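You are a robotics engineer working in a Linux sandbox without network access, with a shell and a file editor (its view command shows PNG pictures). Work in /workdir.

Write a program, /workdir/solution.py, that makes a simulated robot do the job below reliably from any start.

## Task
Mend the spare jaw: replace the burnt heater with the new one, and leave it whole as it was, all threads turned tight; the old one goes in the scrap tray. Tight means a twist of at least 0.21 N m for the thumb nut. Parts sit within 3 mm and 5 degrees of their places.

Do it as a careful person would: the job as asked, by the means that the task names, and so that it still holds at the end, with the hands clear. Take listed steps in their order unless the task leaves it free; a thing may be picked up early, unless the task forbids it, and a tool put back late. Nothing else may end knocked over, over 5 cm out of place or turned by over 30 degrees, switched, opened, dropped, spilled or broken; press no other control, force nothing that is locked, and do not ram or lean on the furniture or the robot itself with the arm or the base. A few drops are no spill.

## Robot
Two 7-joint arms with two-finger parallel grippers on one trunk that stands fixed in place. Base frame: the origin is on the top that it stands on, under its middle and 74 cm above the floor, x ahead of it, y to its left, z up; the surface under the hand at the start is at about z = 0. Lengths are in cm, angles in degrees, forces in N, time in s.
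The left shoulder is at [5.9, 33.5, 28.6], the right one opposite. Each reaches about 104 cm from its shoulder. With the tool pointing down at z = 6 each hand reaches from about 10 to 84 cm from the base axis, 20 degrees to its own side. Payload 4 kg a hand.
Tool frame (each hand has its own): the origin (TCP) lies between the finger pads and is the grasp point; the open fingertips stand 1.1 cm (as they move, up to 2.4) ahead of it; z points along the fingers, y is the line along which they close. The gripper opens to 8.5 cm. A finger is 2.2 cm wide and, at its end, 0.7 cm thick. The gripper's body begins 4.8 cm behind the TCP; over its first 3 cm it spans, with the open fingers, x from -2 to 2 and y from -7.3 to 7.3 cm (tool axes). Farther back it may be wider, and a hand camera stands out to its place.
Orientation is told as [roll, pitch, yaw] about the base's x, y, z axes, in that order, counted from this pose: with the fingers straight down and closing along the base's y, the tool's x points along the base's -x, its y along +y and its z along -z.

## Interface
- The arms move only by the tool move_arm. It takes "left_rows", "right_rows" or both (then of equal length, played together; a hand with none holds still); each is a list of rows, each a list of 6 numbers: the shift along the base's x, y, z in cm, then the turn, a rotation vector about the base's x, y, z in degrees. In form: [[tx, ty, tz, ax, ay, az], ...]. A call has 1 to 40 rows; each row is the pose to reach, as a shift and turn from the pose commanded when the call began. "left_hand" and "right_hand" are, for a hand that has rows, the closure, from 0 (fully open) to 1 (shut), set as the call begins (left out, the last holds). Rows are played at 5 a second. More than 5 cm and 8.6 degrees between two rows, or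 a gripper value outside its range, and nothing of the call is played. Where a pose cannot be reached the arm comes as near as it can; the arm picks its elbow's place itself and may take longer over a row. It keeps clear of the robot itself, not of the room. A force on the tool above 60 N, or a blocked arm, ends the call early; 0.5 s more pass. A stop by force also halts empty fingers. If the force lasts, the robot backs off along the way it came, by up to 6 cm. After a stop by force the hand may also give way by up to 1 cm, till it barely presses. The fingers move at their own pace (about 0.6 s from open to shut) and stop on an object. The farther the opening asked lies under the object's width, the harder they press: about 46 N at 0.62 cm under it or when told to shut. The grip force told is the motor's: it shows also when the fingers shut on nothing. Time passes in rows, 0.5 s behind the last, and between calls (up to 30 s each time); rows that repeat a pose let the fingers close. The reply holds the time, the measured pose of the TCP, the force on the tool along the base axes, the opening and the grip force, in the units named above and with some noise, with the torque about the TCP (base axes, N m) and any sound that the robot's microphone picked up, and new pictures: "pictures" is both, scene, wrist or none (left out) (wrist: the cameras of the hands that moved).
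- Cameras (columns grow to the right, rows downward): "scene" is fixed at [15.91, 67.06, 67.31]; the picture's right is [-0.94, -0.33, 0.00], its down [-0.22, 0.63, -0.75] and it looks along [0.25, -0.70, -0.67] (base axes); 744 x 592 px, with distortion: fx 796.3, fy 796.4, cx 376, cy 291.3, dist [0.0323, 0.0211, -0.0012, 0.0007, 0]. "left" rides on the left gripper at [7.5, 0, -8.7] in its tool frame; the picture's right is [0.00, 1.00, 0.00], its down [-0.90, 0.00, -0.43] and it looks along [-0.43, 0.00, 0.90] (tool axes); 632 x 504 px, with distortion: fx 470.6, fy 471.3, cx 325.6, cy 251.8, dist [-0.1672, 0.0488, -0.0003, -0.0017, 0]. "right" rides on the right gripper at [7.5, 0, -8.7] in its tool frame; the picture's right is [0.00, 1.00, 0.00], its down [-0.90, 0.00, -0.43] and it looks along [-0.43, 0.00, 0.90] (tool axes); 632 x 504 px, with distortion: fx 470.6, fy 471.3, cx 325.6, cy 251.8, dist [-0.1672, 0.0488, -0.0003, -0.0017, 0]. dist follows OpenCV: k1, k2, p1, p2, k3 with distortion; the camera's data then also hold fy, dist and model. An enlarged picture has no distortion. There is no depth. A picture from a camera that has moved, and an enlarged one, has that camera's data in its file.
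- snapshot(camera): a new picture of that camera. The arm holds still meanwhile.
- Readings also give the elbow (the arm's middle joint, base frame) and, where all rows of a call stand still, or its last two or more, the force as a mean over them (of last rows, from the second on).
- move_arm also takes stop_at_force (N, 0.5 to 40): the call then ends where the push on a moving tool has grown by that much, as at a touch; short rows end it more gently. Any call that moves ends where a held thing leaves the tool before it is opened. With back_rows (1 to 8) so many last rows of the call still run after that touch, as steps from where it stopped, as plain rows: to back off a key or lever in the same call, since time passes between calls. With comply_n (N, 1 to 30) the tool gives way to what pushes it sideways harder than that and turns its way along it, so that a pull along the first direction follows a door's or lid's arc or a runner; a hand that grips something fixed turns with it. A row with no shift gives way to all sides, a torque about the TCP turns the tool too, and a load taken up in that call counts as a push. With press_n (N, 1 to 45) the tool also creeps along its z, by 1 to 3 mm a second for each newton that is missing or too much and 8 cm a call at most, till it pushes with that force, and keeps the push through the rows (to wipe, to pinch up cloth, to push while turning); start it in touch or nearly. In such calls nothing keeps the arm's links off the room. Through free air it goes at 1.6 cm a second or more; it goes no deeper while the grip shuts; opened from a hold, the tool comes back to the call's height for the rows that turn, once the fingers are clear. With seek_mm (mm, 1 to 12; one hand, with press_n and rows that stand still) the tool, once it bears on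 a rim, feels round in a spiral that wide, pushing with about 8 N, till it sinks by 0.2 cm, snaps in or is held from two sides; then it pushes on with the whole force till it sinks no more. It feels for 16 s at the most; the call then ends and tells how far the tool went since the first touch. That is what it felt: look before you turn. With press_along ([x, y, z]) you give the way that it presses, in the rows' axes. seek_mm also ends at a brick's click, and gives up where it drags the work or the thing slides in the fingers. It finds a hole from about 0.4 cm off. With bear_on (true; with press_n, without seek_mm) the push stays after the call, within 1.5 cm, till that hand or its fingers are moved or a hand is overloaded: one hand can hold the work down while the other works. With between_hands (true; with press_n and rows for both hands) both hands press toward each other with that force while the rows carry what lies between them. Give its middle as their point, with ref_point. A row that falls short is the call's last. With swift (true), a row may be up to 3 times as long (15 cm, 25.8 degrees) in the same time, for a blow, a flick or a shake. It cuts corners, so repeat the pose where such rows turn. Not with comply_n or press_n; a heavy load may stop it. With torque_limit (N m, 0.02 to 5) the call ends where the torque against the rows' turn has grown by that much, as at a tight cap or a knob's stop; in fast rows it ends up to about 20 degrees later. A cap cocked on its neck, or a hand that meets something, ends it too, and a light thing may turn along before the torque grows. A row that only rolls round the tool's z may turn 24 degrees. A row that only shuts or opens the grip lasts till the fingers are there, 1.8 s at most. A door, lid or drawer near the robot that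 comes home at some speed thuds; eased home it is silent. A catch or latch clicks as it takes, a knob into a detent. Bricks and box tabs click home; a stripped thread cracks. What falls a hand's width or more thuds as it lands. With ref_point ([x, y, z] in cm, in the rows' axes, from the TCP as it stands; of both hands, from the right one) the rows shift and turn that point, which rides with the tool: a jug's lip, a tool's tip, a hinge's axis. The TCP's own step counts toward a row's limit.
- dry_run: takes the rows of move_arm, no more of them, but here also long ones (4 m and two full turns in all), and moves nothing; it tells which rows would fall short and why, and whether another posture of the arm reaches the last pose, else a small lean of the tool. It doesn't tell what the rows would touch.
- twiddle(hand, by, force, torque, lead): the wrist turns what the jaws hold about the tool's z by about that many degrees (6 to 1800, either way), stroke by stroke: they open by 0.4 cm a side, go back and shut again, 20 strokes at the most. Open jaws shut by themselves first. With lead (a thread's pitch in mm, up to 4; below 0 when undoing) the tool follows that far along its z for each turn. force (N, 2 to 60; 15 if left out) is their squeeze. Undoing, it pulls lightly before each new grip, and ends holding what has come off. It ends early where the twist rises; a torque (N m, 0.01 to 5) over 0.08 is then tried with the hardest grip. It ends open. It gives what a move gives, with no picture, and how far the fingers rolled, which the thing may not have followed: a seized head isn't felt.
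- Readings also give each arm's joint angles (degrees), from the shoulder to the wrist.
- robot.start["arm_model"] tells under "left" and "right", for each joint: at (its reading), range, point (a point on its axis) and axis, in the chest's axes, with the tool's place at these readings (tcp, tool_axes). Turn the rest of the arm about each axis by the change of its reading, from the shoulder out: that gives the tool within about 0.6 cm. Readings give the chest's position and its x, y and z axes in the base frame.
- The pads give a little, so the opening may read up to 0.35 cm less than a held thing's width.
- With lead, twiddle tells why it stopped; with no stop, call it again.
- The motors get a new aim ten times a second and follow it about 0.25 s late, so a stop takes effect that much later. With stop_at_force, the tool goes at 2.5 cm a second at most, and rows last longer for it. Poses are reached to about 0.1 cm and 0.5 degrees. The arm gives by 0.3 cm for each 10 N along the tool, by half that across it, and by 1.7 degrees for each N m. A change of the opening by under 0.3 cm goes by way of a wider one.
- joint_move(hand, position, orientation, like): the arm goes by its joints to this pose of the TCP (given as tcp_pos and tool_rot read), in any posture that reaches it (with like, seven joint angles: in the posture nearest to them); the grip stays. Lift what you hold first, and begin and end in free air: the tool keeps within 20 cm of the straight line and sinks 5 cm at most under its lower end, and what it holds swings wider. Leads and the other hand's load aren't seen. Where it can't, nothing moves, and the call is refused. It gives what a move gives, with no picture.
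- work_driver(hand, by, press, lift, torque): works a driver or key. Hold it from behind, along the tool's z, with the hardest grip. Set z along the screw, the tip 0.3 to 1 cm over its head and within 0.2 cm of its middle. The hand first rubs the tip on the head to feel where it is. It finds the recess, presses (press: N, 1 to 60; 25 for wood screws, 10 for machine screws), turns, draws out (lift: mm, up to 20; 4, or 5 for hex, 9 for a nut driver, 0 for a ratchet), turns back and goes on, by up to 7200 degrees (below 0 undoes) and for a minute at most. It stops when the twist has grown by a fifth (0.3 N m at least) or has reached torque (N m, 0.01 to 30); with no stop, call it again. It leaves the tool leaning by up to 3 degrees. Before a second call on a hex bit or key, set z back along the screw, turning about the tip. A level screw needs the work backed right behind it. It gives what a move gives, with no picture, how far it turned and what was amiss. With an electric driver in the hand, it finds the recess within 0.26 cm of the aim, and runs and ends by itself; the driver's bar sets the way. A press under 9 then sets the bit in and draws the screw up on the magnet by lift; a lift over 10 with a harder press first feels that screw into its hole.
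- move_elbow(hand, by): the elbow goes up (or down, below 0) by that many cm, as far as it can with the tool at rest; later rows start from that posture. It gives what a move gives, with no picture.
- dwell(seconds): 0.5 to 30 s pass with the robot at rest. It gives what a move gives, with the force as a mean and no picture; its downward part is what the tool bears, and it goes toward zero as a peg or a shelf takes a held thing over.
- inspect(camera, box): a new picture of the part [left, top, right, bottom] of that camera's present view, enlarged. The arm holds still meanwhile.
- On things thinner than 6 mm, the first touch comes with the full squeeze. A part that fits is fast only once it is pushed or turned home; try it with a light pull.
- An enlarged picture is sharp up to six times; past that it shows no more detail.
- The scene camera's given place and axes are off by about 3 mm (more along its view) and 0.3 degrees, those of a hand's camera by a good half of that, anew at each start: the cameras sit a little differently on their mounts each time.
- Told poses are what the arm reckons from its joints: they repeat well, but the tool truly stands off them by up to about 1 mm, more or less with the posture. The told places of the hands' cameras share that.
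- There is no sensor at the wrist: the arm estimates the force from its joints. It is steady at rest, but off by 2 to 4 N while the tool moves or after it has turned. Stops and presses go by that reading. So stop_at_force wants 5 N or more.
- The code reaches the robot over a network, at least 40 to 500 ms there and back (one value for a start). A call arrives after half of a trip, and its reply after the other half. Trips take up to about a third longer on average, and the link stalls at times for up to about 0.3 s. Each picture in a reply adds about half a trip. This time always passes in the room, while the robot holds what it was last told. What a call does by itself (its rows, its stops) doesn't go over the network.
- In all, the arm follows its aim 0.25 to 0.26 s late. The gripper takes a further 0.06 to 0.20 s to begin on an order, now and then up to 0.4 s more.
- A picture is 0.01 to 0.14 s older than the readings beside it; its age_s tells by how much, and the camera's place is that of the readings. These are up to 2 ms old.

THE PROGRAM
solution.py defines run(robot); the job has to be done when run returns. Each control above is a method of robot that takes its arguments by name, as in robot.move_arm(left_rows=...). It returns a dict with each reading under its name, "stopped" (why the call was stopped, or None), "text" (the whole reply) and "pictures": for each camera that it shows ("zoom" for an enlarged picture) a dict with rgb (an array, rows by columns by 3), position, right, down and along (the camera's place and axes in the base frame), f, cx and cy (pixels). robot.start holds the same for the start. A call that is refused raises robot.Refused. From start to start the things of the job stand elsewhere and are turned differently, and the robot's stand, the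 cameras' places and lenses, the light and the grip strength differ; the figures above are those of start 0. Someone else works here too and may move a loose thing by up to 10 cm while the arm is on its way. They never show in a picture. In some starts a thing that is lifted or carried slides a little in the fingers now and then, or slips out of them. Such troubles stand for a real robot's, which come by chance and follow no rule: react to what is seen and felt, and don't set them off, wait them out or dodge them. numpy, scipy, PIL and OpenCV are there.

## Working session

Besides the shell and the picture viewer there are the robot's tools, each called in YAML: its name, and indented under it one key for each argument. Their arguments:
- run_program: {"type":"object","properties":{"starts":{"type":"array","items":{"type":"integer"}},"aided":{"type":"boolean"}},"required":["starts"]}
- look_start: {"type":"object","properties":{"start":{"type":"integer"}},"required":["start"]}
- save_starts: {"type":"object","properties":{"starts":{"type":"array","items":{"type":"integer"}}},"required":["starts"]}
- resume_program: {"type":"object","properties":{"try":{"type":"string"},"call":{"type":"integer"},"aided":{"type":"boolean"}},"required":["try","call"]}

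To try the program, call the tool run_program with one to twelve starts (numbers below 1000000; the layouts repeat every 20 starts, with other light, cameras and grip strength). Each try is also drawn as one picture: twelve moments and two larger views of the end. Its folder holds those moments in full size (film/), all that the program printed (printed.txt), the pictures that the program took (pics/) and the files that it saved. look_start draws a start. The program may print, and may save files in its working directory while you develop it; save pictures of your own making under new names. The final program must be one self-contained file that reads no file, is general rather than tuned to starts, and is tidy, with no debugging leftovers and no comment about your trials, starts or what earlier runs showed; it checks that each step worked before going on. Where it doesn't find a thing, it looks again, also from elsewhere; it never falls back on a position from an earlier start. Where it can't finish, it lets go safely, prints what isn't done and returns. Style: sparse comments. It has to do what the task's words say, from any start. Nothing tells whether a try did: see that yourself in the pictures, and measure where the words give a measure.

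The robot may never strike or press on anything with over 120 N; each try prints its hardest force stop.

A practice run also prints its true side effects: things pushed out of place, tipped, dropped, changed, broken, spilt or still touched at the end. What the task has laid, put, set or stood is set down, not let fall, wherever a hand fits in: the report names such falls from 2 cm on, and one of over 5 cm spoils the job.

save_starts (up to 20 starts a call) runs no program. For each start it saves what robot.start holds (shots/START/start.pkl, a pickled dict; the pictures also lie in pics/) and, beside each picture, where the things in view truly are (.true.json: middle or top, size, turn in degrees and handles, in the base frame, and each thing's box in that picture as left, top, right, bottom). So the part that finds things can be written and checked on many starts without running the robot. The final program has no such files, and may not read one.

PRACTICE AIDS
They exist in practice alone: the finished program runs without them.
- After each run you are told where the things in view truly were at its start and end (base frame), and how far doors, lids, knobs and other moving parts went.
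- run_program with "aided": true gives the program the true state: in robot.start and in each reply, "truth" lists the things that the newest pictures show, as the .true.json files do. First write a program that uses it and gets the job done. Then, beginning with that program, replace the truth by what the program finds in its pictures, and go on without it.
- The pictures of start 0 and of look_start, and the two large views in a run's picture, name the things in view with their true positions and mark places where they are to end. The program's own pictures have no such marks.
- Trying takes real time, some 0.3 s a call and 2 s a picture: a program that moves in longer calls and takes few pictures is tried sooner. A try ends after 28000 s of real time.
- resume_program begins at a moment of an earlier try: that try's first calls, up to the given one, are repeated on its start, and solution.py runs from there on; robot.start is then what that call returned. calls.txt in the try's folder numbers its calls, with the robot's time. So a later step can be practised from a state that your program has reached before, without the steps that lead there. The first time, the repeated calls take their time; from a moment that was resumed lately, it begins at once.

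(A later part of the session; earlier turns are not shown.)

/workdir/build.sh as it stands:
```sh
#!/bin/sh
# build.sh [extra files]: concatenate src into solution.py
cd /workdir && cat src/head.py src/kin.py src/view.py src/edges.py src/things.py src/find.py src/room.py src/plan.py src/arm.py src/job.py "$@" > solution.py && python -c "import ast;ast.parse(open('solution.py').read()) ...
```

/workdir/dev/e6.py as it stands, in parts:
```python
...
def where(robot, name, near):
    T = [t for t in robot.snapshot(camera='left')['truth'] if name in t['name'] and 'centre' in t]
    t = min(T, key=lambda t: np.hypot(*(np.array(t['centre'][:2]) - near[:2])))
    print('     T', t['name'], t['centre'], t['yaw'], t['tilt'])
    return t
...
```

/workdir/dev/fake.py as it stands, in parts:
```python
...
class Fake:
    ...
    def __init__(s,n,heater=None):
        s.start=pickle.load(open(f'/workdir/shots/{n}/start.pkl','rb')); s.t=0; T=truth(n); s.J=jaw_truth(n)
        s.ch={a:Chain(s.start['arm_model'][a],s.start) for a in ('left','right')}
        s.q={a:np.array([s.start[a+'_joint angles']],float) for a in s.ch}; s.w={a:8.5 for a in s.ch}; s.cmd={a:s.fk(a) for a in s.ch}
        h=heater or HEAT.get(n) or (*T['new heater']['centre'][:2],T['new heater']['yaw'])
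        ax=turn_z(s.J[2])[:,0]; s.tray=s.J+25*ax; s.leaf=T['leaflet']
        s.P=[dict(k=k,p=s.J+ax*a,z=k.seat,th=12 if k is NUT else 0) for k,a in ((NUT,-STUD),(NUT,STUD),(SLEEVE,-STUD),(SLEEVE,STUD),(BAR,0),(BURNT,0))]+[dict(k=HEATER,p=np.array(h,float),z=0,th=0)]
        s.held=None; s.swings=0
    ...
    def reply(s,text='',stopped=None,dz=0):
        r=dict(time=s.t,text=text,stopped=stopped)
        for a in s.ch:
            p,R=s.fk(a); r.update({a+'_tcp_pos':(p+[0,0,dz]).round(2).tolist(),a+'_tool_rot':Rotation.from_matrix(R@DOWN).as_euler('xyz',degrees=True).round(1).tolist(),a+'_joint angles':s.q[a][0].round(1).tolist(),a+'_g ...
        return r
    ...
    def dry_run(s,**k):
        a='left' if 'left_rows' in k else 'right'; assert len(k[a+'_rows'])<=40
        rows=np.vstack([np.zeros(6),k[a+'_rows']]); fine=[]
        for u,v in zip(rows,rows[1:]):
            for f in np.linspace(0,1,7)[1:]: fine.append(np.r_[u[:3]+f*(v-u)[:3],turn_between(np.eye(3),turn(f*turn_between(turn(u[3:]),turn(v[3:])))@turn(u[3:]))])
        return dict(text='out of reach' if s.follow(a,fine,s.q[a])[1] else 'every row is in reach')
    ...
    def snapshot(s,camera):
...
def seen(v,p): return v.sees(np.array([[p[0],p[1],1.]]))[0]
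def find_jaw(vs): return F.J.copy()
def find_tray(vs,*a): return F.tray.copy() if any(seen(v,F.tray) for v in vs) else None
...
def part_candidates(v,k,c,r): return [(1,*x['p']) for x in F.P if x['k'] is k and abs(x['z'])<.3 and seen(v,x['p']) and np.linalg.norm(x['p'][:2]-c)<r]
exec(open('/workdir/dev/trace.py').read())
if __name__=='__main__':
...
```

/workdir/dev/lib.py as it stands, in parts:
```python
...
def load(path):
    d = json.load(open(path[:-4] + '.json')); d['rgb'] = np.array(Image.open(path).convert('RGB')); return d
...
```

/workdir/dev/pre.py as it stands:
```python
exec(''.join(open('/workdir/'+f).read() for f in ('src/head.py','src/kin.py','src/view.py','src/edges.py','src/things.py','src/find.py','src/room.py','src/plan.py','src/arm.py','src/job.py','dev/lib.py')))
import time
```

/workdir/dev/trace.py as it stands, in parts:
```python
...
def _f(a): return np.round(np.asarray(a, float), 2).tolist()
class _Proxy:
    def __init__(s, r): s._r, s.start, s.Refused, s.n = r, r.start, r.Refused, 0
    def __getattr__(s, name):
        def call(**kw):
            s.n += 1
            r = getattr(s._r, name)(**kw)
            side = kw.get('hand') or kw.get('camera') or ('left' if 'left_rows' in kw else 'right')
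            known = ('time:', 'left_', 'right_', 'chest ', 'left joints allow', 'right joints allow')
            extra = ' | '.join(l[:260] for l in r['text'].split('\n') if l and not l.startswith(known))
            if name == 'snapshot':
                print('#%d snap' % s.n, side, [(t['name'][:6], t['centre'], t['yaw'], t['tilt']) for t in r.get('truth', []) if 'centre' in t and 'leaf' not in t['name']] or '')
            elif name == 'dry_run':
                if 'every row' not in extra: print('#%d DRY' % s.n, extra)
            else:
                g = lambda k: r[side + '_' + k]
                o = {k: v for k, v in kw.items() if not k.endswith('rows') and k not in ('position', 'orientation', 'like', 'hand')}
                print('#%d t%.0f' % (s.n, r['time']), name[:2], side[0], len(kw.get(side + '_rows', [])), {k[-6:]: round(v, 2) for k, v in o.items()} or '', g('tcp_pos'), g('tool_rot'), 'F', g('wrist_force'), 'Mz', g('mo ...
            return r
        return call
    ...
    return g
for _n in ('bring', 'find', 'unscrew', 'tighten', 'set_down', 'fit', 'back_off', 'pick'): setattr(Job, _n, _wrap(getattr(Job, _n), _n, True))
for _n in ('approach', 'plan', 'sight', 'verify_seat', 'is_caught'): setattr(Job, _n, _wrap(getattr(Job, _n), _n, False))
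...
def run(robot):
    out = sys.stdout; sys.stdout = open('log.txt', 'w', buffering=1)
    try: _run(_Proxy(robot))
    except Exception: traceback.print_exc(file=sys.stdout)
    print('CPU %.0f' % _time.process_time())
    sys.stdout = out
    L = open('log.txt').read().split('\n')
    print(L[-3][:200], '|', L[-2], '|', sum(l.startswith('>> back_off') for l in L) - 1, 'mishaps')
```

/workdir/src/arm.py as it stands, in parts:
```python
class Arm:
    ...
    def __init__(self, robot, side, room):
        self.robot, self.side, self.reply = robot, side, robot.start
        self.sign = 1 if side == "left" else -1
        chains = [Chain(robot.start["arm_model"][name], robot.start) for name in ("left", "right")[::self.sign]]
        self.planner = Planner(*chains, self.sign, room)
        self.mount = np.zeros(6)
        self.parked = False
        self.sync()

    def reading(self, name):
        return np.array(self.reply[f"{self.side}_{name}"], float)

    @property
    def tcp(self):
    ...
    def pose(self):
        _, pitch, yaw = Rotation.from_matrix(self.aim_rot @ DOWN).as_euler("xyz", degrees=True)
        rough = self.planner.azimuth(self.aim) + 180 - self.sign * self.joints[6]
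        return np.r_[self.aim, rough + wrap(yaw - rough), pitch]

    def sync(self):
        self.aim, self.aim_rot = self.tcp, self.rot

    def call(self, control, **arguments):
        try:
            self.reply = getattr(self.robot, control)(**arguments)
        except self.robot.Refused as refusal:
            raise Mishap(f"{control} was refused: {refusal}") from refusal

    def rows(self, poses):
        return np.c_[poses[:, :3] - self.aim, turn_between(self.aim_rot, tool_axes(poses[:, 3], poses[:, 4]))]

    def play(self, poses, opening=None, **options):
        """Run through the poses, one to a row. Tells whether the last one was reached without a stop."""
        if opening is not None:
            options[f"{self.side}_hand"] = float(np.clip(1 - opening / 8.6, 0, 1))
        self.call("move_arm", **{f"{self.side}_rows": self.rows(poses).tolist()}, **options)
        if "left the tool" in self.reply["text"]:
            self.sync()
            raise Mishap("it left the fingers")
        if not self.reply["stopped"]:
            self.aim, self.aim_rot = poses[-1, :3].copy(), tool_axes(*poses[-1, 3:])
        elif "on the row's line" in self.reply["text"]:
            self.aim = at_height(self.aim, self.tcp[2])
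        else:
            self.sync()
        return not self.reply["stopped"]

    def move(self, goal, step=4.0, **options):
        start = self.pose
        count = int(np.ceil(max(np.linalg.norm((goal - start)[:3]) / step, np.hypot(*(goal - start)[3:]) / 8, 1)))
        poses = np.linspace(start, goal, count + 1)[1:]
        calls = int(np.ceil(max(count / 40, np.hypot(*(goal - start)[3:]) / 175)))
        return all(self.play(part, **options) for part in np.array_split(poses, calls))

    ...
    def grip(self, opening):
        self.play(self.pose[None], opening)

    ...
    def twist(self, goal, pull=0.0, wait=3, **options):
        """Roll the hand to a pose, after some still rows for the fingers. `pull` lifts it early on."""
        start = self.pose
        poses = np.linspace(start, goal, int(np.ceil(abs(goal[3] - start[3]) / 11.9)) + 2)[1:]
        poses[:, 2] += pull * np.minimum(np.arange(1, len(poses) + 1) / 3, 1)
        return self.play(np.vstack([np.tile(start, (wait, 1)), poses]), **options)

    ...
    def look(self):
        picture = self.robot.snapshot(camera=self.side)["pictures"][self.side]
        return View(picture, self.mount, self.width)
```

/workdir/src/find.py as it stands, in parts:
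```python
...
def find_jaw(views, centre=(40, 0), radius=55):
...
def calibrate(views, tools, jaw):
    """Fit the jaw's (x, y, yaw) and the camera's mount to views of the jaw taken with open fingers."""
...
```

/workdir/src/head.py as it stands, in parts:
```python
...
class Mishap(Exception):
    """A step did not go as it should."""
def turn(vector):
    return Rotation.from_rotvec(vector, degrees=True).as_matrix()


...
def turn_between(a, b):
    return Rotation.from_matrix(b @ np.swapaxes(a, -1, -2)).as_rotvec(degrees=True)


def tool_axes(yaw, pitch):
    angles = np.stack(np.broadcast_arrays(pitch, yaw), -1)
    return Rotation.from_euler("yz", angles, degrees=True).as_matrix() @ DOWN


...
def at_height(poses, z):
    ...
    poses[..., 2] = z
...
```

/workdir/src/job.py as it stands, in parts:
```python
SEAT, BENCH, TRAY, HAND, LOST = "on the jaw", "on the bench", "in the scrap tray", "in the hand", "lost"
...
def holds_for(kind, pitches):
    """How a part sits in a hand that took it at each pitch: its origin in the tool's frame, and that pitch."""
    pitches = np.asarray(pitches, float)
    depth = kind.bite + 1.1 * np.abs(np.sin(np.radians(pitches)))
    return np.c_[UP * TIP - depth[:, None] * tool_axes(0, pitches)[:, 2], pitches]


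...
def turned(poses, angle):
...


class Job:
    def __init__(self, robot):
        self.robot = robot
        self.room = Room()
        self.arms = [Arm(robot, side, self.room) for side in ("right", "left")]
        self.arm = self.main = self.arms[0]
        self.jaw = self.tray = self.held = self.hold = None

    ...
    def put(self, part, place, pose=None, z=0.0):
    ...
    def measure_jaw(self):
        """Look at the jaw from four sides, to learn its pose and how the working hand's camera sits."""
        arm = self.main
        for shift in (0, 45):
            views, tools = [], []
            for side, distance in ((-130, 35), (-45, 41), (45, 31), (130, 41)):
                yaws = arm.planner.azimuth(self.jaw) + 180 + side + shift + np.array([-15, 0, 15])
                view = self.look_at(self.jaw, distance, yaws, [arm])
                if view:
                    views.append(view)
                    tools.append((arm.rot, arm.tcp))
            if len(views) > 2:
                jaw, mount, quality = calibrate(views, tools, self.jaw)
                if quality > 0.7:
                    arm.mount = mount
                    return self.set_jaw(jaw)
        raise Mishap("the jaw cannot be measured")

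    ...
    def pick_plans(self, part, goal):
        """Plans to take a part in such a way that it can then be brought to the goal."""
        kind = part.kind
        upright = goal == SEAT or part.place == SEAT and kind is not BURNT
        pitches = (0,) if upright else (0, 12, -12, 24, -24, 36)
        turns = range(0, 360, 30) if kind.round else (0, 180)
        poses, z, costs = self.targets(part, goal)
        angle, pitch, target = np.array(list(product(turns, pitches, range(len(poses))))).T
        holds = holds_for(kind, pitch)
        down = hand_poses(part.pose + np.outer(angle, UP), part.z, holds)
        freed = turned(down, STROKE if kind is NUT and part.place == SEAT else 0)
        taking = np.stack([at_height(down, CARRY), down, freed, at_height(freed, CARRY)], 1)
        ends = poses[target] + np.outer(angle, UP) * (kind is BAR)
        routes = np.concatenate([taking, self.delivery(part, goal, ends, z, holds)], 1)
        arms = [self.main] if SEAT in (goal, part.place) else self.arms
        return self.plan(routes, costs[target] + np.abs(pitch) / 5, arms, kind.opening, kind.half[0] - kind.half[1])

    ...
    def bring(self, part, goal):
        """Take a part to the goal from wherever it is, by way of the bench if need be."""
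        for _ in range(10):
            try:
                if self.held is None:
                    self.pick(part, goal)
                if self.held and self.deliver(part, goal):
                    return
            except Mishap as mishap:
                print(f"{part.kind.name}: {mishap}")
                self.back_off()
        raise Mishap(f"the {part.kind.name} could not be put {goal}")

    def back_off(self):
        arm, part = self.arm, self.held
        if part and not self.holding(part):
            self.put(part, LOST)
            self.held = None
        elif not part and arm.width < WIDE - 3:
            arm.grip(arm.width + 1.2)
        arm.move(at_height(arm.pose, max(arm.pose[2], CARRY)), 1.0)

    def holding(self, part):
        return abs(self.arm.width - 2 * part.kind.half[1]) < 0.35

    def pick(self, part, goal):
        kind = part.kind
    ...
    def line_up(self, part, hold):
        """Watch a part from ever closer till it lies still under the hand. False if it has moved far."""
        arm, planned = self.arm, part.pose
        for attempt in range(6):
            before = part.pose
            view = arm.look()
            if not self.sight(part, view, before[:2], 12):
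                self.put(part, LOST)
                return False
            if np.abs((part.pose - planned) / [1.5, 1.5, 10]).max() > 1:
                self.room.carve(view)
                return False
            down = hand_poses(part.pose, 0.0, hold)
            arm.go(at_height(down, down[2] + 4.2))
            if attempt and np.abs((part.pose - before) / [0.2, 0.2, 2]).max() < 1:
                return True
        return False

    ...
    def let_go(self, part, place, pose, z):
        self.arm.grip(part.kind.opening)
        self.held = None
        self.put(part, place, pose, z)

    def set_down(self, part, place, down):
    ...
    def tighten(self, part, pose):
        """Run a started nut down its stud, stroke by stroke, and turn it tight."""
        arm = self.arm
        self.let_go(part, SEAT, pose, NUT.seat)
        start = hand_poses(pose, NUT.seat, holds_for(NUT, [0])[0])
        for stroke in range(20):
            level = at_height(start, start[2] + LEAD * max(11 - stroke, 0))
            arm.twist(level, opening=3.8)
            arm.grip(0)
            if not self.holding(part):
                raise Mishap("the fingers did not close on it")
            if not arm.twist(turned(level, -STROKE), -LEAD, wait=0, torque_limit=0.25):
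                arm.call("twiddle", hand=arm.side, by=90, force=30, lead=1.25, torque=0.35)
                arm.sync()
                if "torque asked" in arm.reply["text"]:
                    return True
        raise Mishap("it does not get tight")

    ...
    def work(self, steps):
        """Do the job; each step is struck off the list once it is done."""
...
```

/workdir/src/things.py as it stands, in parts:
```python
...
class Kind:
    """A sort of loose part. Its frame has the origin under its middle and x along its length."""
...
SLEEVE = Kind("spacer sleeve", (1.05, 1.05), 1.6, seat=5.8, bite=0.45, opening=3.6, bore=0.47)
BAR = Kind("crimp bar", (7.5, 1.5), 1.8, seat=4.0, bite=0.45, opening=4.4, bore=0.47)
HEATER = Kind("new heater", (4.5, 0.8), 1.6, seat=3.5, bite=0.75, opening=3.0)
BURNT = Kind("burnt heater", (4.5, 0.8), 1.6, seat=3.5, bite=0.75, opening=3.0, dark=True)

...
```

```bash
cd /workdir && cat > dev/ed.py <<'E'
def sub(f,a,b,n=1):
    f='/workdir/'+f; s=open(f).read(); assert s.count(a)>=1,(f,a); assert n==0 or s.count(a)==n,(f,a,s.count(a)); open(f,'w').write(s.replace(a,b))
E
python - <<'E'
exec(open('/workdir/dev/ed.py').read())
sub('src/job.py','''            if len(views) > 2:
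                jaw, mount, quality = calibrate(views, tools, self.jaw)
                if quality > 0.7:
''','''            found = [pose for pose in (find_jaw([view], self.jaw[:2], 12) for view in views) if pose is not None]
            if len(views) > 2 and found:
                jaw, mount, quality = calibrate(views, tools, np.r_[np.median(found, 0)[:2], self.jaw[2]])
                if quality > 0.78:
''')
sub('src/arm.py','''        return np.c_[poses[:, :3] - self.aim, turn_between(self.aim_rot, tool_axes(poses[:, 3], poses[:, 4]))]
''','''        turns = turn_between(self.aim_rot, tool_axes(poses[:, 3], poses[:, 4]))
        for before, now in zip(turns, turns[1:]):
            if np.linalg.norm(now - before) > 180:
                now *= 1 - 360 / np.linalg.norm(now)
        return np.c_[poses[:, :3] - self.aim, turns]
''')
sub('src/arm.py','''        self.call("move_arm", **{f"{self.side}_rows": self.rows(poses).tolist()}, **options)
        if "left the tool" in self.reply["text"]:
            self.sync()
            raise Mishap("it left the fingers")
''','''        self.call("move_arm", **{f"{self.side}_rows": self.rows(poses).tolist()}, **options)
        if "left the tool" in self.reply["text"]:
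            self.sync()
            if self.load:
                raise Mishap("it left the fingers")
            return self.move(poses[-1], **options)
''')
sub('src/arm.py','''        else:
            self.sync()
        return not self.reply["stopped"]
''','''        else:
            self.sync()
        if self.load and not self.grips(self.load):
            raise Mishap("it is no longer in the fingers")
        return not self.reply["stopped"]
''')
sub('src/arm.py','''        self.parked = False
        self.sync()
''','''        self.parked = False
        self.load = None
        self.sync()
''')
sub('src/arm.py','''    def sync(self):
''','''    def grips(self, part):
        return abs(self.width - 2 * part.kind.half[1]) < 0.35

    def sync(self):
''')
s=open('/workdir/src/job.py').read()
s=s.replace("self.jaw = self.tray = self.held = self.hold = None","self.jaw = self.tray = self.hold = None")
s=s.replace('''    def holding(self, part):
        return abs(self.arm.width - 2 * part.kind.half[1]) < 0.35

''','')
s=s.replace("self.holding(part)","arm.grips(part)").replace("self.held","self.arm.load")
s=s.replace('''        if not arm.grips(part):
            raise Mishap("it is no longer in the fingers")
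        view = arm.look()
''','''        view = arm.look()
''')
open('/workdir/src/job.py','w').write(s)
sub('src/job.py','''        self.arm.grip(part.kind.opening)
        self.arm.load = None
        self.put(part, place, pose, z)
''','''        self.arm.load = None
        self.put(part, place, pose, z)
        self.arm.grip(part.kind.opening)
''')
sub('src/job.py','''    depth = kind.bite + 1.1 * np.abs(np.sin(np.radians(pitches)))
''','''    depth = np.where((pitches == 0) | kind.dark, kind.bite, 0.15) + 1.1 * np.abs(np.sin(np.radians(pitches)))
''')
sub('src/job.py','np.abs(pitch) / 5, arms, kind.opening','np.abs(pitch) / 3, arms, kind.opening')
sub('src/things.py','seat=4.0, bite=0.45','seat=4.0, bite=0.25')
sub('src/things.py','''HEATER = Kind("new heater", (4.5, 0.8), 1.6, seat=3.5, bite=0.75''','''HEATER = Kind("new heater", (4.5, 0.8), 1.6, seat=3.5, bite=0.55''')
sub('src/things.py','''seat=3.5, bite=0.75, opening=3.0, dark''','''seat=3.5, bite=0.6, opening=3.0, dark''')
sub('src/job.py','''                if "torque asked" in arm.reply["text"]:
                    return True
''','''                if "torque asked" in arm.reply["text"]:
                    return True
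''')
E
grep -n "arm.load\|grips" src/job.py
```

```text
49:            plans += arm.planner.choose(arm, routes, costs + extra, opening, load, swing=self.arm.load is None)
60:            if plan.posture is None and (plan.arm.parked or tried and self.arm.load is None):
258:                if self.arm.load is None:
260:                if self.arm.load and self.deliver(part, goal):
268:        arm, part = self.arm, self.arm.load
269:        if part and not arm.grips(part):
271:            self.arm.load = None
300:        if not arm.grips(part):
305:        self.arm.load, self.hold = part, hold
356:        self.arm.load = None
434:            if not arm.grips(part):
456:            if not arm.grips(part):
491:        if self.arm.load:
492:            self.bring(self.arm.load, BENCH)
```

```bash
cd /workdir && python - <<'E'
exec(open('/workdir/dev/ed.py').read())
sub('src/job.py','''            try:
                if self.arm.load is None:
''','''            try:
                self.back_off()
                if self.arm.load is None:
''')
sub('src/job.py','''                print(f"{part.kind.name}: {mishap}")
                self.back_off()
''','''                print(f"{part.kind.name}: {mishap}")
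''')
sub('src/job.py','''        arm, part = self.arm, self.arm.load
        if part and not arm.grips(part):
            self.put(part, LOST)
            self.arm.load = None
        elif not part and arm.width < WIDE - 3:
            arm.grip(arm.width + 1.2)
        arm.move(at_height(arm.pose, max(arm.pose[2], CARRY)), 1.0)
''','''        """Take stock of what the hand holds, and raise it clear of the work."""
        arm = self.arm
        if arm.load and not arm.grips(arm.load):
            self.put(arm.load, LOST, [*arm.tcp[:2], arm.load.pose[2]])
            arm.load = None
        if not arm.load and arm.reading("gripper_force") > 10:
            arm.grip(arm.width + 1.2)
        if arm.tcp[2] < CARRY - 0.5:
            arm.move(at_height(arm.pose, CARRY), 1.0)
''')
sub('dev/trace.py',"'fit', 'back_off', 'pick')","'fit', 'pick')")
sub('dev/trace.py',"sum(l.startswith('>> back_off') for l in L) - 1, 'mishaps')","[l[:60] for l in L if l.startswith(('thumb', 'spacer', 'crimp', 'new h', 'burnt'))][:4])")
sub('dev/trace.py',"[(t['name'][:6], t['centre'], t['yaw'], t['tilt']) for t in r.get('truth', []) if 'centre' in t and 'leaf' not in t['name']] or '')","_changes(r))")
sub('dev/trace.py',"class _Proxy:","""_seen = set()
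def _changes(r):
    new = [str((t['name'][:6], t['centre'], t['yaw'], t['tilt'])) for t in r.get('truth', []) if 'centre' in t and 'leaf' not in t['name']]
    new = [x for x in new if x not in _seen]; _seen.update(new); return 'TRUTH ' + ' '.join(new) if new else ''
class _Proxy:""")
sub('dev/fake.py',"a+'_wrist_force':0,","a+'_wrist_force':0,a+'_gripper_force':40*(s.w[a]<1 or s.held is not None),")
sub('dev/fake.py',"fine.append(np.r_[u[:3]+f*(v-u)[:3],turn_between(np.eye(3),turn(f*turn_between(turn(u[3:]),turn(v[3:])))@turn(u[3:]))])","fine.append(u+f*(v-u))")
sub('dev/fake.py',"def find_jaw(vs):","def find_jaw(vs,*a):")
sub('dev/fake.py',"""        s.start=pickle.load(open(f'/workdir/shots/{n}/start.pkl','rb'));""","""        s.start=pickle.load(open(f'/workdir/shots/{n}/start.pkl','rb'));""")
E
cat > dev/tight.py <<'E'

_tighten = Job.tighten
def _probe(self, part, pose):
    r = _tighten(self, part, pose); arm = self.arm
    def yaw():
        t = [t for t in self.robot.snapshot(camera=arm.side).get('truth', []) if t['name'].startswith('thumb') and np.hypot(*(np.array(t['centre'][:2]) - pose[:2])) < 1]
        return t[0]['yaw'] if t else None
    a = yaw()
    arm.call("twiddle", hand=arm.side, by=45, force=30, lead=1.25, torque=0.35); arm.sync(); txt = arm.reply['text'][-110:].replace('\n', ' ')
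    b = yaw()
    arm.twist(turned(arm.pose, 30), opening=3.8); arm.grip(0); f = arm.reading('gripper_force'); arm.twist(turned(arm.pose, -30), wait=0); arm.grip(4.2); arm.sync()
    print('TIGHT', a, b, yaw(), f, txt)
    return r
Job.tighten = _probe
E
cat > dev/fakeall.sh <<'E'
export OMP_NUM_THREADS=1; cd /workdir; (python dev/fake.py 0 1 2 3 4 5 6 7 8 9 > /tmp/a.txt & python dev/fake.py 10 11 12 13 14 15 16 17 18 19 > /tmp/b.txt; wait); cat /tmp/a.txt /tmp/b.txt | paste - - | sed 's/The jaw is mended. | CPU [0-9]* | \[\]//' | cut -c1-220
E
sh dev/fakeall.sh
```

```text
0 	    sim 770 cpu 15 swings 7 picks 12 costs r6 r2 r7 r6 r8 r2 r4 r6 r15 r8 r14 r11 r12 r8 r12 r9 r15 r8 r20 r10 r7 r18 r13 r12 r10 r3 r1 r4 r2 r7 r5 r10 r4
1 	    sim 775 cpu 16 swings 7 picks 12 costs r6 r2 r7 r6 r8 r2 r4 r7 r17 r10 r17 r11 r13 r10 r16 r13 r29 r19 r24 r12 r7 r14 r11 r13 r11 r3 r1 r8 r2 r8 r5 r11 r9
2 	    sim 765 cpu 16 swings 7 picks 12 costs r6 r2 r7 r6 l8 l2 l4 l6 l15 l9 l21 l9 l11 l10 l13 l11 l16 l8 l12 l2 l2 l20 l12 l13 l10 l4 l2 l4 l2 l10 l6 l7 l4
3 	    sim 772 cpu 15 swings 6 picks 12 costs r6 r2 r7 r6 r8 r2 r4 r7 r16 r11 r17 r10 r13 r10 r12 r11 r16 r8 r18 r8 r5 r19 r14 r13 r12 r5 r3 r11 r4 r10 r4 r8 r6
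4 	    sim 768 cpu 16 swings 7 picks 12 costs r6 r2 r7 r6 r8 r2 r5 r8 r12 r6 r13 r8 r9 r8 r12 r10 r17 r9 r22 r7 r9 r20 r13 r15 r13 r5 r4 r4 r3 r9 r8 r11 r10
5 	    sim 806 cpu 18 swings 10 picks 13 costs r6 r2 r7 r6 l8 l1 l3 l5 r33 r9 l28 l11 l14 l10 l16 l12 l16 l14 l29 l19 l13 l2 l2 l24 l13 l14 l10 l9 l5 l4 l2 l10 l9 l8 l6
6 	    sim 761 cpu 12 swings 6 picks 12 costs r6 r2 r7 r6 r8 r2 r4 r6 r14 r8 r16 r9 r11 r8 r9 r8 r20 r14 r22 r8 r5 r17 r13 r14 r12 r4 r2 r7 r2 r7 r5 r8 r5
7 	    sim 778 cpu 12 swings 7 picks 12 costs r6 r2 r7 r6 r8 r2 r4 r6 r14 r8 r17 r11 r11 r9 r13 r12 r21 r10 r22 r10 r7 r16 r13 r16 r13 r4 r2 r8 r2 r7 r4 r8 r4
8 	    sim 774 cpu 13 swings 7 picks 12 costs r6 r2 r7 r6 r8 r2 r4 r6 r16 r8 r15 r9 r11 r10 r8 r7 r16 r8 r19 r10 r6 r16 r12 r11 r10 r9 r3 r3 r1 r7 r4 r9 r6
9 	    sim 773 cpu 15 swings 7 picks 12 costs r6 r2 r7 r6 r8 r2 r4 r6 r14 r8 r14 r9 r15 r10 r12 r10 r15 r8 r19 r10 r6 r18 r13 r12 r10 r4 r2 r5 r2 r7 r4 r7 r4
10 	    sim 768 cpu 14 swings 6 picks 12 costs r6 r2 r7 r6 r8 r2 r4 r7 r14 r8 r17 r12 r11 r9 r14 r13 r23 r15 r19 r5 r3 r45 r21 r14 r12 r9 r3 r8 r4 r8 r6 r10 r7
11 	    sim 804 cpu 16 swings 10 picks 13 costs r6 r2 r7 r6 l8 l1 l3 l6 r39 r14 l30 l11 l25 l17 l23 l15 l25 l13 l29 l19 l15 l2 l2 l16 l11 l17 l13 l10 l5 l4 l2 l11 l9 l13 l4
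12 	    sim 758 cpu 14 swings 6 picks 12 costs r6 r2 r7 r6 r8 r2 r4 r6 r14 r8 r16 r10 r11 r9 r10 r9 r17 r11 r22 r8 r5 r16 r13 r13 r11 r5 r3 r7 r2 r8 r5 r9 r6
13 	    sim 779 cpu 16 swings 6 picks 13 costs r6 r2 r7 r6 l8 l1 l3 l6 l28 l8 l13 l8 l27 l13 l13 l11 l15 l13 l26 l15 l12 l2 l1 l13 l11 l13 l10 l6 l2 l7 l2 l9 l6 l9 l5
14 	    sim 761 cpu 18 swings 6 picks 12 costs r6 r2 r7 r6 r8 r2 r4 r6 r14 r8 r14 r9 r10 r9 r10 r9 r15 r8 r20 r6 r6 r16 r13 r12 r10 r3 r2 r3 r2 r6 r4 r8 r6
15 	    sim 807 cpu 20 swings 11 picks 13 costs r6 r2 r7 r6 l8 l1 l6 l5 r75 r42 l29 l13 l23 l16 l18 l17 l24 l17 l18 l9 l12 l2 l1 l23 l11 l11 l9 l10 l2 l6 l2 l8 l6 l12 l10
16 	    sim 767 cpu 12 swings 7 picks 12 costs r6 r2 r7 r6 r8 r2 r4 r6 r14 r8 r15 r10 r10 r9 r17 r11 r16 r9 r19 r10 r7 r15 r12 r12 r10 r3 r1 r3 r1 r7 r5 r9 r5
17 	    sim 809 cpu 14 swings 11 picks 13 costs r6 r2 r7 r6 l9 l2 l4 l6 r21 r6 l27 l11 l22 l10 l14 l13 l15 l14 l29 l21 l14 l5 l4 l18 l12 l16 l11 l5 l1 l7 l2 l12 l6 l8 l6
18 	    sim 785 cpu 14 swings 7 picks 13 costs r6 r2 r7 r6 l8 l2 l4 l7 l24 l10 l13 l9 l20 l13 l14 l12 l16 l11 l29 l20 l14 l3 l2 l24 l12 l19 l12 l9 l2 l8 l1 l8 l7 l11 l8
19 	    sim 764 cpu 15 swings 6 picks 12 costs r6 r2 r7 r6 r8 r2 r4 r6 r14 r8 r15 r9 r15 r10 r15 r14 r19 r8 r19 r10 r6 r18 r15 r14 r12 r5 r4 r9 r3 r8 r6 r9 r7
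```

```bash
cd /workdir && ./build.sh dev/trace.py dev/tight.py
```

```text
1379 solution.py
```

run_program:
  starts: [300,301,302,304,305,311,313,315,317,318,403,409]
  aided: true

```text
start 300: the program ran to its end; ended at 1030 s after 438 calls; force stops 0; side effects: none; picture: runs/014_start300/film.png
truly, at the start (base frame, cm): new heater middle [27.7, 23.2, 0.8], turned 152.0 degrees; crimp bar middle [31.5, -5.0, 5.0], turned -90.0 degrees; spacer sleeve middle [31.5, 1.2, 6.6], turned -90.0 degrees; spacer sleeve middle [31.5, -11.2, 6.6], turned -90.0 degrees; thumb nut middle [31.5, 1.2, 8.2], turned -90.0 degrees; thumb nut middle [31.5, -11.2, 8.2], turned -90.0 degrees; scrap top [31.5, -30.0, 0.5], turned -90.0 degrees; leaflet middle [60.8, -8.4, 13.3], turned -101.0 degrees; scrap tray middle [31.5, -30.0, 1.5], turned -90.0 degrees
truly, at the end (base frame, cm): new heater middle [31.5, -5.0, 4.3], turned 90.0 degrees; crimp bar middle [31.5, -4.9, 5.0], turned -90.0 degrees; spacer sleeve middle [31.5, 1.3, 6.6], turned -120.0 degrees; spacer sleeve middle [31.6, -11.2, 6.6], turned -90.0 degrees; thumb nut middle [31.5, 1.2, 8.2], turned -31.0 degrees; thumb nut middle [31.5, -11.2, 8.2], turned 87.0 degrees; burnt heater middle [31.3, -29.8, 1.3], turned -90.0 degrees; scrap top [31.5, -30.0, 0.5], turned -90.0 degrees
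The jaw is mended. | CPU 32 | ['thumb nut: it is no longer in the fingers']

start 301: the program ran to its end; ended at 715 s after 362 calls; force stops 0; side effects: none; picture: runs/014_start301/film.png
truly, at the start (base frame, cm): new heater middle [18.2, 18.8, 0.8], turned 85.0 degrees; crimp bar middle [26.5, 5.0, 5.0], turned -90.0 degrees; spacer sleeve middle [26.5, 11.2, 6.6], turned -90.0 degrees; spacer sleeve middle [26.5, -1.2, 6.6], turned -90.0 degrees; thumb nut middle [26.5, 11.2, 8.2], turned -90.0 degrees; thumb nut middle [26.5, -1.2, 8.2], turned -90.0 degrees; scrap top [26.5, -20.0, 0.5], turned -90.0 degrees; leaflet middle [47.9, 14.5, 13.3], turned -104.0 degrees; scrap tray middle [26.5, -20.0, 1.5], turned -90.0 degrees
truly, at the end (base frame, cm): new heater middle [26.5, 5.0, 4.3], turned 90.0 degrees; crimp bar middle [15.1, 9.1, 1.0], turned -123.0 degrees; spacer sleeve middle [7.2, 10.0, 0.8], turned -88.0 degrees; spacer sleeve middle [37.0, -18.0, 0.8], turned -90.0 degrees; thumb nut middle [27.0, 24.0, 0.8], turned -98.0 degrees; thumb nut middle [11.0, 16.0, 0.8], turned -9.0 degrees; burnt heater middle [26.5, -20.5, 1.3], turned -90.0 degrees; scrap top [26.5, -20.0, 0.5], turned -90.0 degrees
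Not done: put the bar and the sleeves back; tighten both thumb nuts. | CPU 44 | ['crimp bar: it left the fingers']

start 302: the program ran to its end; ended at 980 s after 392 calls; force stops 0; side effects: none; picture: runs/014_start302/film.png
truly, at the start (base frame, cm): new heater middle [32.3, 16.9, 0.8], turned -34.0 degrees; crimp bar middle [31.5, 0.0, 5.0], turned -90.0 degrees; spacer sleeve middle [31.5, 6.2, 6.6], turned -90.0 degrees; spacer sleeve middle [31.5, -6.2, 6.6], turned -90.0 degrees; thumb nut middle [31.5, 6.2, 8.2], turned -90.0 degrees; thumb nut middle [31.5, -6.2, 8.2], turned -90.0 degrees; scrap top [31.5, -25.0, 0.5], turned -90.0 degrees; leaflet middle [58.2, -12.6, 13.3], turned -89.0 degrees; scrap tray middle [31.5, -25.0, 1.5], turned -90.0 degrees
truly, at the end (base frame, cm): crimp bar middle [31.5, 0.0, 5.0], turned -90.0 degrees; spacer sleeve middle [31.5, 6.2, 6.6], turned -90.0 degrees; spacer sleeve middle [31.5, -6.3, 6.6], turned -90.0 degrees; thumb nut middle [31.5, 6.2, 8.2], turned 55.0 degrees; thumb nut middle [31.5, -6.2, 8.2], turned 82.0 degrees; burnt heater middle [31.7, -25.1, 1.3], turned -90.0 degrees; scrap top [31.5, -25.0, 0.5], turned -90.0 degrees
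The jaw is mended. | CPU 29 | []

start 304: the program ran to its end; ended at 1004 s after 409 calls; force stops 0; side effects: none; picture: runs/014_start304/film.png
truly, at the start (base frame, cm): new heater middle [45.1, 5.6, 0.8], turned -19.0 degrees; crimp bar middle [55.0, -3.5, 5.0], turned 0.0 degrees; spacer sleeve middle [48.8, -3.5, 6.6], turned 0.0 degrees; spacer sleeve middle [61.2, -3.5, 6.6], turned 0.0 degrees; thumb nut middle [48.8, -3.5, 8.2], turned 0.0 degrees; thumb nut middle [61.2, -3.5, 8.2], turned 0.0 degrees; scrap top [80.0, -3.5, 0.5], turned 0.0 degrees; leaflet middle [68.4, 21.3, 13.3], turned -2.0 degrees
truly, at the end (base frame, cm): new heater middle [55.0, -3.5, 4.3], turned 0.0 degrees; crimp bar middle [55.0, -3.5, 5.0], turned 0.0 degrees; spacer sleeve middle [48.7, -3.5, 6.6], turned 0.0 degrees; spacer sleeve middle [61.3, -3.5, 6.6], turned -30.0 degrees; thumb nut middle [48.8, -3.5, 8.2], turned 106.0 degrees; thumb nut middle [61.2, -3.5, 8.2], turned 94.0 degrees; burnt heater middle [77.5, -3.1, 1.3], turned 0.0 degrees; scrap top [80.0, -3.5, 0.5], turned 0.0 degrees
The jaw is mended. | CPU 25 | []

start 305: the program ran to its end; ended at 182 s after 124 calls; force stops 0; side effects: none; picture: runs/014_start305/film.png
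truly, at the start (base frame, cm): new heater middle [3.8, 9.8, 0.8], turned 139.0 degrees; crimp bar middle [21.5, 0.0, 5.0], turned -90.0 degrees; spacer sleeve middle [21.5, 6.2, 6.6], turned -90.0 degrees; spacer sleeve middle [21.5, -6.2, 6.6], turned -90.0 degrees; thumb nut middle [21.5, 6.2, 8.2], turned -90.0 degrees; thumb nut middle [21.5, -6.2, 8.2], turned -90.0 degrees; scrap top [21.5, -25.0, 0.5], turned -90.0 degrees; leaflet middle [48.6, 3.3, 13.3], turned -87.0 degrees; scrap tray middle [21.5, -25.0, 1.5], turned -90.0 degrees
truly, at the end (base frame, cm): new heater middle [3.8, 9.8, 0.8], turned 139.0 degrees; crimp bar middle [21.5, 0.0, 5.0], turned -90.0 degrees; spacer sleeve middle [21.5, 6.2, 6.6], turned -90.0 degrees; spacer sleeve middle [21.5, -6.2, 6.6], turned -90.0 degrees; thumb nut middle [21.5, 6.2, 8.2], turned -90.0 degrees; thumb nut middle [21.5, -6.2, 8.2], turned -90.0 degrees; scrap top [21.5, -25.0, 0.5], turned -90.0 degrees
Not done: take the jaw apart; put the burnt heater in the scrap tray; fit the new heater; put the bar and the sleeves back; tighten both thumb nuts. | CPU 30 | ['new heater: no way to take it was found', 'new heater: no way to take it was found', 'new heater: no way to take it was found', 'new heater: no way to take it was found']

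start 311: the program ran to its end; ended at 1026 s after 401 calls; force stops 0; side effects: none; picture: runs/014_start311/film.png
truly, at the start (base frame, cm): new heater middle [4.9, 18.5, 0.8], turned 89.0 degrees; crimp bar middle [26.5, 5.0, 5.0], turned -90.0 degrees; spacer sleeve middle [26.5, 11.2, 6.6], turned -90.0 degrees; spacer sleeve middle [26.5, -1.2, 6.6], turned -90.0 degrees; thumb nut middle [26.5, 11.2, 8.2], turned -90.0 degrees; thumb nut middle [26.5, -1.2, 8.2], turned -90.0 degrees; leaflet middle [52.3, 8.0, 13.3], turned -99.0 degrees; scrap tray middle [26.5, -20.0, 1.5], turned -90.0 degrees
truly, at the end (base frame, cm): 
The jaw is mended. | CPU 30 | []

start 313: the program ran to its end; ended at 111 s after 72 calls; force stops 0; side effects: none; picture: runs/014_start313/film.png
truly, at the start (base frame, cm): new heater middle [12.2, 3.1, 0.8], turned 156.0 degrees; crimp bar middle [26.5, 0.0, 5.0], turned -90.0 degrees; spacer sleeve middle [26.5, 6.2, 6.6], turned -90.0 degrees; spacer sleeve middle [26.5, -6.2, 6.6], turned -90.0 degrees; thumb nut middle [26.5, 6.2, 8.2], turned -90.0 degrees; thumb nut middle [26.5, -6.2, 8.2], turned -90.0 degrees; scrap top [26.5, -25.0, 0.5], turned -90.0 degrees; leaflet middle [54.0, -7.9, 13.3], turned -71.0 degrees; scrap tray middle [26.5, -25.0, 1.5], turned -90.0 degrees
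truly, at the end (base frame, cm): new heater middle [10.6, -5.2, 0.8], turned 157.0 degrees; crimp bar middle [26.5, 0.0, 5.0], turned -90.0 degrees; spacer sleeve middle [26.5, 6.2, 6.6], turned -90.0 degrees; spacer sleeve middle [26.5, -6.2, 6.6], turned -90.0 degrees; thumb nut middle [26.5, 6.2, 8.2], turned -90.0 degrees; thumb nut middle [26.5, -6.2, 8.2], turned -90.0 degrees; scrap top [26.5, -25.0, 0.5], turned -90.0 degrees
Not done: take the jaw apart; put the burnt heater in the scrap tray; fit the new heater; put the bar and the sleeves back; tighten both thumb nuts. | CPU 37 | ['new heater: no way to take it was found', 'new heater: no way to take it was found', 'new heater: no way to take it was found', 'new heater: no way to take it was found']

start 315: the program ran to its end; ended at 1343 s after 674 calls; force stops 0; side effects: none; picture: runs/014_start315/film.png
truly, at the start (base frame, cm): new heater middle [13.2, 4.4, 0.8], turned 118.0 degrees; crimp bar middle [26.5, 0.0, 5.0], turned -90.0 degrees; spacer sleeve middle [26.5, 6.2, 6.6], turned -90.0 degrees; spacer sleeve middle [26.5, -6.2, 6.6], turned -90.0 degrees; thumb nut middle [26.5, 6.2, 8.2], turned -90.0 degrees; thumb nut middle [26.5, -6.2, 8.2], turned -90.0 degrees; scrap top [26.5, -25.0, 0.5], turned -90.0 degrees; leaflet middle [48.1, 6.1, 13.3], turned -75.0 degrees; scrap tray middle [26.5, -25.0, 1.5], turned -90.0 degrees
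truly, at the end (base frame, cm): crimp bar middle [26.5, -0.1, 5.0], turned -90.0 degrees; spacer sleeve middle [26.5, 6.1, 6.6], turned -60.0 degrees; spacer sleeve middle [26.5, -6.3, 6.6], turned -90.0 degrees; thumb nut middle [37.0, -17.9, 0.8], turned -9.0 degrees; burnt heater middle [26.1, -25.2, 1.3], turned -90.0 degrees; scrap top [26.5, -25.0, 0.5], turned -90.0 degrees
Not done: tighten both thumb nuts. | CPU 63 | ['thumb nut: it left the fingers', 'thumb nut: it is nowhere to be seen', 'thumb nut: it is nowhere to be seen', 'thumb nut: it is nowhere to be seen']

start 317: the program ran to its end; ended at 995 s after 422 calls; force stops 0; side effects: none; picture: runs/014_start317/film.png
truly, at the start (base frame, cm): new heater middle [20.7, 22.9, 0.8], turned 26.0 degrees; crimp bar middle [21.5, -10.0, 5.0], turned -90.0 degrees; spacer sleeve middle [21.5, -3.8, 6.6], turned -90.0 degrees; spacer sleeve middle [21.5, -16.2, 6.6], turned -90.0 degrees; thumb nut middle [21.5, -3.8, 8.2], turned -90.0 degrees; thumb nut middle [21.5, -16.2, 8.2], turned -90.0 degrees; scrap top [21.5, -35.0, 0.5], turned -90.0 degrees; leaflet middle [47.5, -19.3, 13.3], turned -109.0 degrees; scrap tray middle [21.5, -35.0, 1.5], turned -90.0 degrees
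truly, at the end (base frame, cm): crimp bar middle [21.5, -10.1, 5.0], turned -90.0 degrees; spacer sleeve middle [21.5, -3.8, 6.6], turned -90.0 degrees; spacer sleeve middle [21.5, -16.2, 6.6], turned -150.0 degrees; thumb nut middle [21.5, -3.8, 8.2], turned 141.0 degrees; thumb nut middle [21.5, -16.2, 8.2], turned 54.0 degrees; burnt heater middle [22.9, -34.8, 1.3], turned -90.0 degrees; scrap top [21.5, -35.0, 0.5], turned -90.0 degrees
The jaw is mended. | CPU 29 | []

start 318: the program ran to its end; ended at 937 s after 423 calls; force stops 0; side effects: none; picture: runs/014_start318/film.png
truly, at the start (base frame, cm): crimp bar middle [26.5, -5.0, 5.0], turned -90.0 degrees; spacer sleeve middle [26.5, 1.2, 6.6], turned -90.0 degrees; spacer sleeve middle [26.5, -11.2, 6.6], turned -90.0 degrees; thumb nut middle [26.5, 1.2, 8.2], turned -90.0 degrees; thumb nut middle [26.5, -11.2, 8.2], turned -90.0 degrees; scrap top [26.5, -30.0, 0.5], turned -90.0 degrees; leaflet middle [48.4, 0.1, 13.3], turned -89.0 degrees; scrap tray middle [26.5, -30.0, 1.5], turned -90.0 degrees
truly, at the end (base frame, cm): crimp bar middle [26.6, -5.0, 5.0], turned -90.0 degrees; spacer sleeve middle [26.6, 1.2, 6.6], turned -120.0 degrees; spacer sleeve middle [26.5, -11.2, 6.6], turned -120.0 degrees; thumb nut middle [26.5, 1.2, 8.2], turned -2.0 degrees; thumb nut middle [26.5, -11.2, 8.2], turned 20.0 degrees; burnt heater middle [26.6, -29.6, 1.3], turned -90.0 degrees; scrap top [26.5, -30.0, 0.5], turned -90.0 degrees
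The jaw is mended. | CPU 28 | []

start 403: the program ran to its end; ended at 1132 s after 469 calls; force stops 0; side effects: none; picture: runs/014_start403/film.png
truly, at the start (base frame, cm): new heater middle [42.7, 19.9, 0.8], turned 160.0 degrees; crimp bar middle [31.5, 5.0, 5.0], turned -90.0 degrees; spacer sleeve middle [31.5, 11.2, 6.6], turned -90.0 degrees; spacer sleeve middle [31.5, -1.2, 6.6], turned -90.0 degrees; thumb nut middle [31.5, 11.2, 8.2], turned -90.0 degrees; thumb nut middle [31.5, -1.2, 8.2], turned -90.0 degrees; scrap top [31.5, -20.0, 0.5], turned -90.0 degrees; leaflet middle [61.2, -3.6, 13.3], turned -84.0 degrees; scrap tray middle [31.5, -20.0, 1.5], turned -90.0 degrees
truly, at the end (base frame, cm): new heater middle [31.5, 5.0, 4.3], turned 90.0 degrees; crimp bar middle [31.5, 5.1, 5.0], turned -90.0 degrees; spacer sleeve middle [31.5, 11.3, 6.6], turned -149.0 degrees; spacer sleeve middle [31.5, -1.1, 6.6], turned -30.0 degrees; thumb nut middle [31.5, 11.2, 8.2], turned -109.0 degrees; thumb nut middle [31.5, -1.2, 8.2], turned 28.0 degrees
The jaw is mended. | CPU 29 | []

start 409: the program ran to its end; ended at 946 s after 390 calls; force stops 0; side effects: none; picture: runs/014_start409/film.png
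truly, at the start (base frame, cm): new heater middle [28.3, 24.1, 0.8], turned -2.0 degrees; crimp bar middle [31.5, 0.0, 5.0], turned -90.0 degrees; spacer sleeve middle [31.5, 6.2, 6.6], turned -90.0 degrees; spacer sleeve middle [31.5, -6.2, 6.6], turned -90.0 degrees; thumb nut middle [31.5, 6.2, 8.2], turned -90.0 degrees; thumb nut middle [31.5, -6.2, 8.2], turned -90.0 degrees; scrap top [31.5, -25.0, 0.5], turned -90.0 degrees; leaflet middle [55.8, -4.9, 13.3], turned -84.0 degrees; scrap tray middle [31.5, -25.0, 1.5], turned -90.0 degrees
truly, at the end (base frame, cm): 
The jaw is mended. | CPU 28 | []
```

```bash
cd /workdir
for n in 300 301 302 304 305 311 313 315 317 318 403 409; do echo "== $n"; grep -h -e '^TIGHT' -e '= calibrate' runs/014_start$n/log.txt | sed -E 's/\(\(\..*\)\) //; s/ chest axes.*\]\]//' | cut -c1-220; done
```

```text
== 300
  = calibrate 4 [31.46, -4.87, 269.8] -> ([31.54, -4.94, 269.87] [0.37, -0.21, -0.19, -0.01, 0.13, 0.12] 0.81) 
TIGHT -28.0 -30.0 -31.0 34.9 , [0.0, 0.0, 1.0]] fingers rolled: 1.0 strokes: 2 stopped: the twist at the wrist rose to the torque asked for
TIGHT 87.0 87.0 87.0 34.6 , [0.0, 0.0, 1.0]] fingers rolled: 1.0 strokes: 2 stopped: the twist at the wrist rose to the torque asked for
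== 301
  = calibrate 4 [26.48, 5.05, 270.01] -> ([26.52, 5.07, 270.04] [-0.1, -0.15, 0.01, -0.09, -0.11, 0.01] 0.89) (0.5s)
== 302
  = calibrate 4 [31.46, -0.05, 270.06] -> ([31.5, 0.01, 269.86] [-0.08, -0.17, 0.25, -0.03, -0.05, -0.04] 0.87) (0.5s)
TIGHT 61.0 58.0 55.0 39.8  tilt: [8.7, 68.8] fingers rolled: 1.0 strokes: 2 stopped: the twist at the wrist rose to the torque asked for
TIGHT 86.0 85.0 82.0 39.5  tilt: [8.7, 68.8] fingers rolled: 1.0 strokes: 2 stopped: the twist at the wrist rose to the torque asked for
== 304
  = calibrate 4 [55.03, -3.47, -0.19] -> ([55.01, -3.46, 0.39] [-0.12, 0.15, 0.09, 0.03, -0.09, 0.59] 0.82) 
TIGHT 108.0 106.0 106.0 43.1 , -0.0, 28.57] fingers rolled: 45.0 strokes: 1
TIGHT 95.0 94.0 94.0 42.4 , [0.0, 0.0, 1.0]] fingers rolled: 1.0 strokes: 2 stopped: the twist at the wrist rose to the torque asked for
== 305
  = calibrate 4 [21.54, -0.07, 269.88] -> ([21.57, -0.06, 270.01] [0.01, -0.16, 0.18, -0.09, 0.0, -0.29] 0.90) 
== 311
  = calibrate 4 [26.43, 4.99, 269.97] -> ([26.42, 4.99, 269.72] [-0.17, 0.13, 0.06, -0.11, -0.28, -0.27] 0.85) (0.8s)
TIGHT -100.0 -103.0 -103.0 44.3 , [0.0, 0.0, 1.0]] fingers rolled: 1.0 strokes: 2 stopped: the twist at the wrist rose to the torque asked for
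TIGHT -103.0 -105.0 -106.0 43.5 , [0.0, 0.0, 1.0]] fingers rolled: 1.0 strokes: 2 stopped: the twist at the wrist rose to the torque asked for
== 313
  = calibrate 4 [26.56, 0.05, 270.03] -> ([26.49, 0.04, 270.05] [0.16, -0.08, -0.17, 0.09, -0.19, -0.03] 0.91) 
== 315
  = calibrate 4 [26.6, -0.37, 270.08] -> ([26.51, -0.11, 270.21] [0.04, -0.18, 0.48, 0.15, -0.22, 0.24] 0.87) (0.7s)
== 317
  = calibrate 4 [21.56, -10.01, 269.87] -> ([21.53, -9.97, 270.45] [0.06, 0.1, 0.05, -0.11, -0.15, 0.38] 0.90) (0.5s)
TIGHT 145.0 141.0 141.0 39.6 , 0.02, 28.59] fingers rolled: 45.0 strokes: 2
TIGHT 54.0 54.0 54.0 39.2 , [0.0, 0.0, 1.0]] fingers rolled: 1.0 strokes: 2 stopped: the twist at the wrist rose to the torque asked for
== 318
  = calibrate 4 [26.59, -5.01, 269.84] -> ([26.51, -4.99, 269.93] [0.23, -0.07, 0.13, 0.19, -0.13, -0.01] 0.91) 
TIGHT 2.0 -1.0 -2.0 39.7 , [0.0, 0.0, 1.0]] fingers rolled: 1.0 strokes: 2 stopped: the twist at the wrist rose to the torque asked for
TIGHT 24.0 21.0 20.0 39.9 , [0.0, 0.0, 1.0]] fingers rolled: 1.0 strokes: 2 stopped: the twist at the wrist rose to the torque asked for
== 403
  = calibrate 4 [31.55, 5.22, 270.12] -> ([31.52, 5.16, 270.28] [-0.16, -0.06, 0.37, -0.06, -0.14, 0.06] 0.85) (0.5s)
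TIGHT -105.0 -107.0 -109.0 42.9 , [0.0, 0.0, 1.0]] fingers rolled: 1.0 strokes: 2 stopped: the twist at the wrist rose to the torque asked for
TIGHT 34.0 28.0 28.0 42.5 , [0.0, 0.0, 1.0]] fingers rolled: 6.0 strokes: 2 stopped: the twist at the wrist rose to the torque asked for
== 409
  = calibrate 4 [31.37, 0.07, 270.13] -> ([31.43, 0.04, 269.4] [0.09, -0.02, -0.27, 0.24, 0.02, -0.67] 0.88) 
TIGHT -97.0 -100.0 -102.0 46.8 , [0.0, 0.0, 1.0]] fingers rolled: 2.0 strokes: 2 stopped: the twist at the wrist rose to the torque asked for
TIGHT -94.0 -94.0 -95.0 46.6 , [0.0, 0.0, 1.0]] fingers rolled: 0.0 strokes: 2 stopped: the twist at the wrist rose to the torque asked for
```

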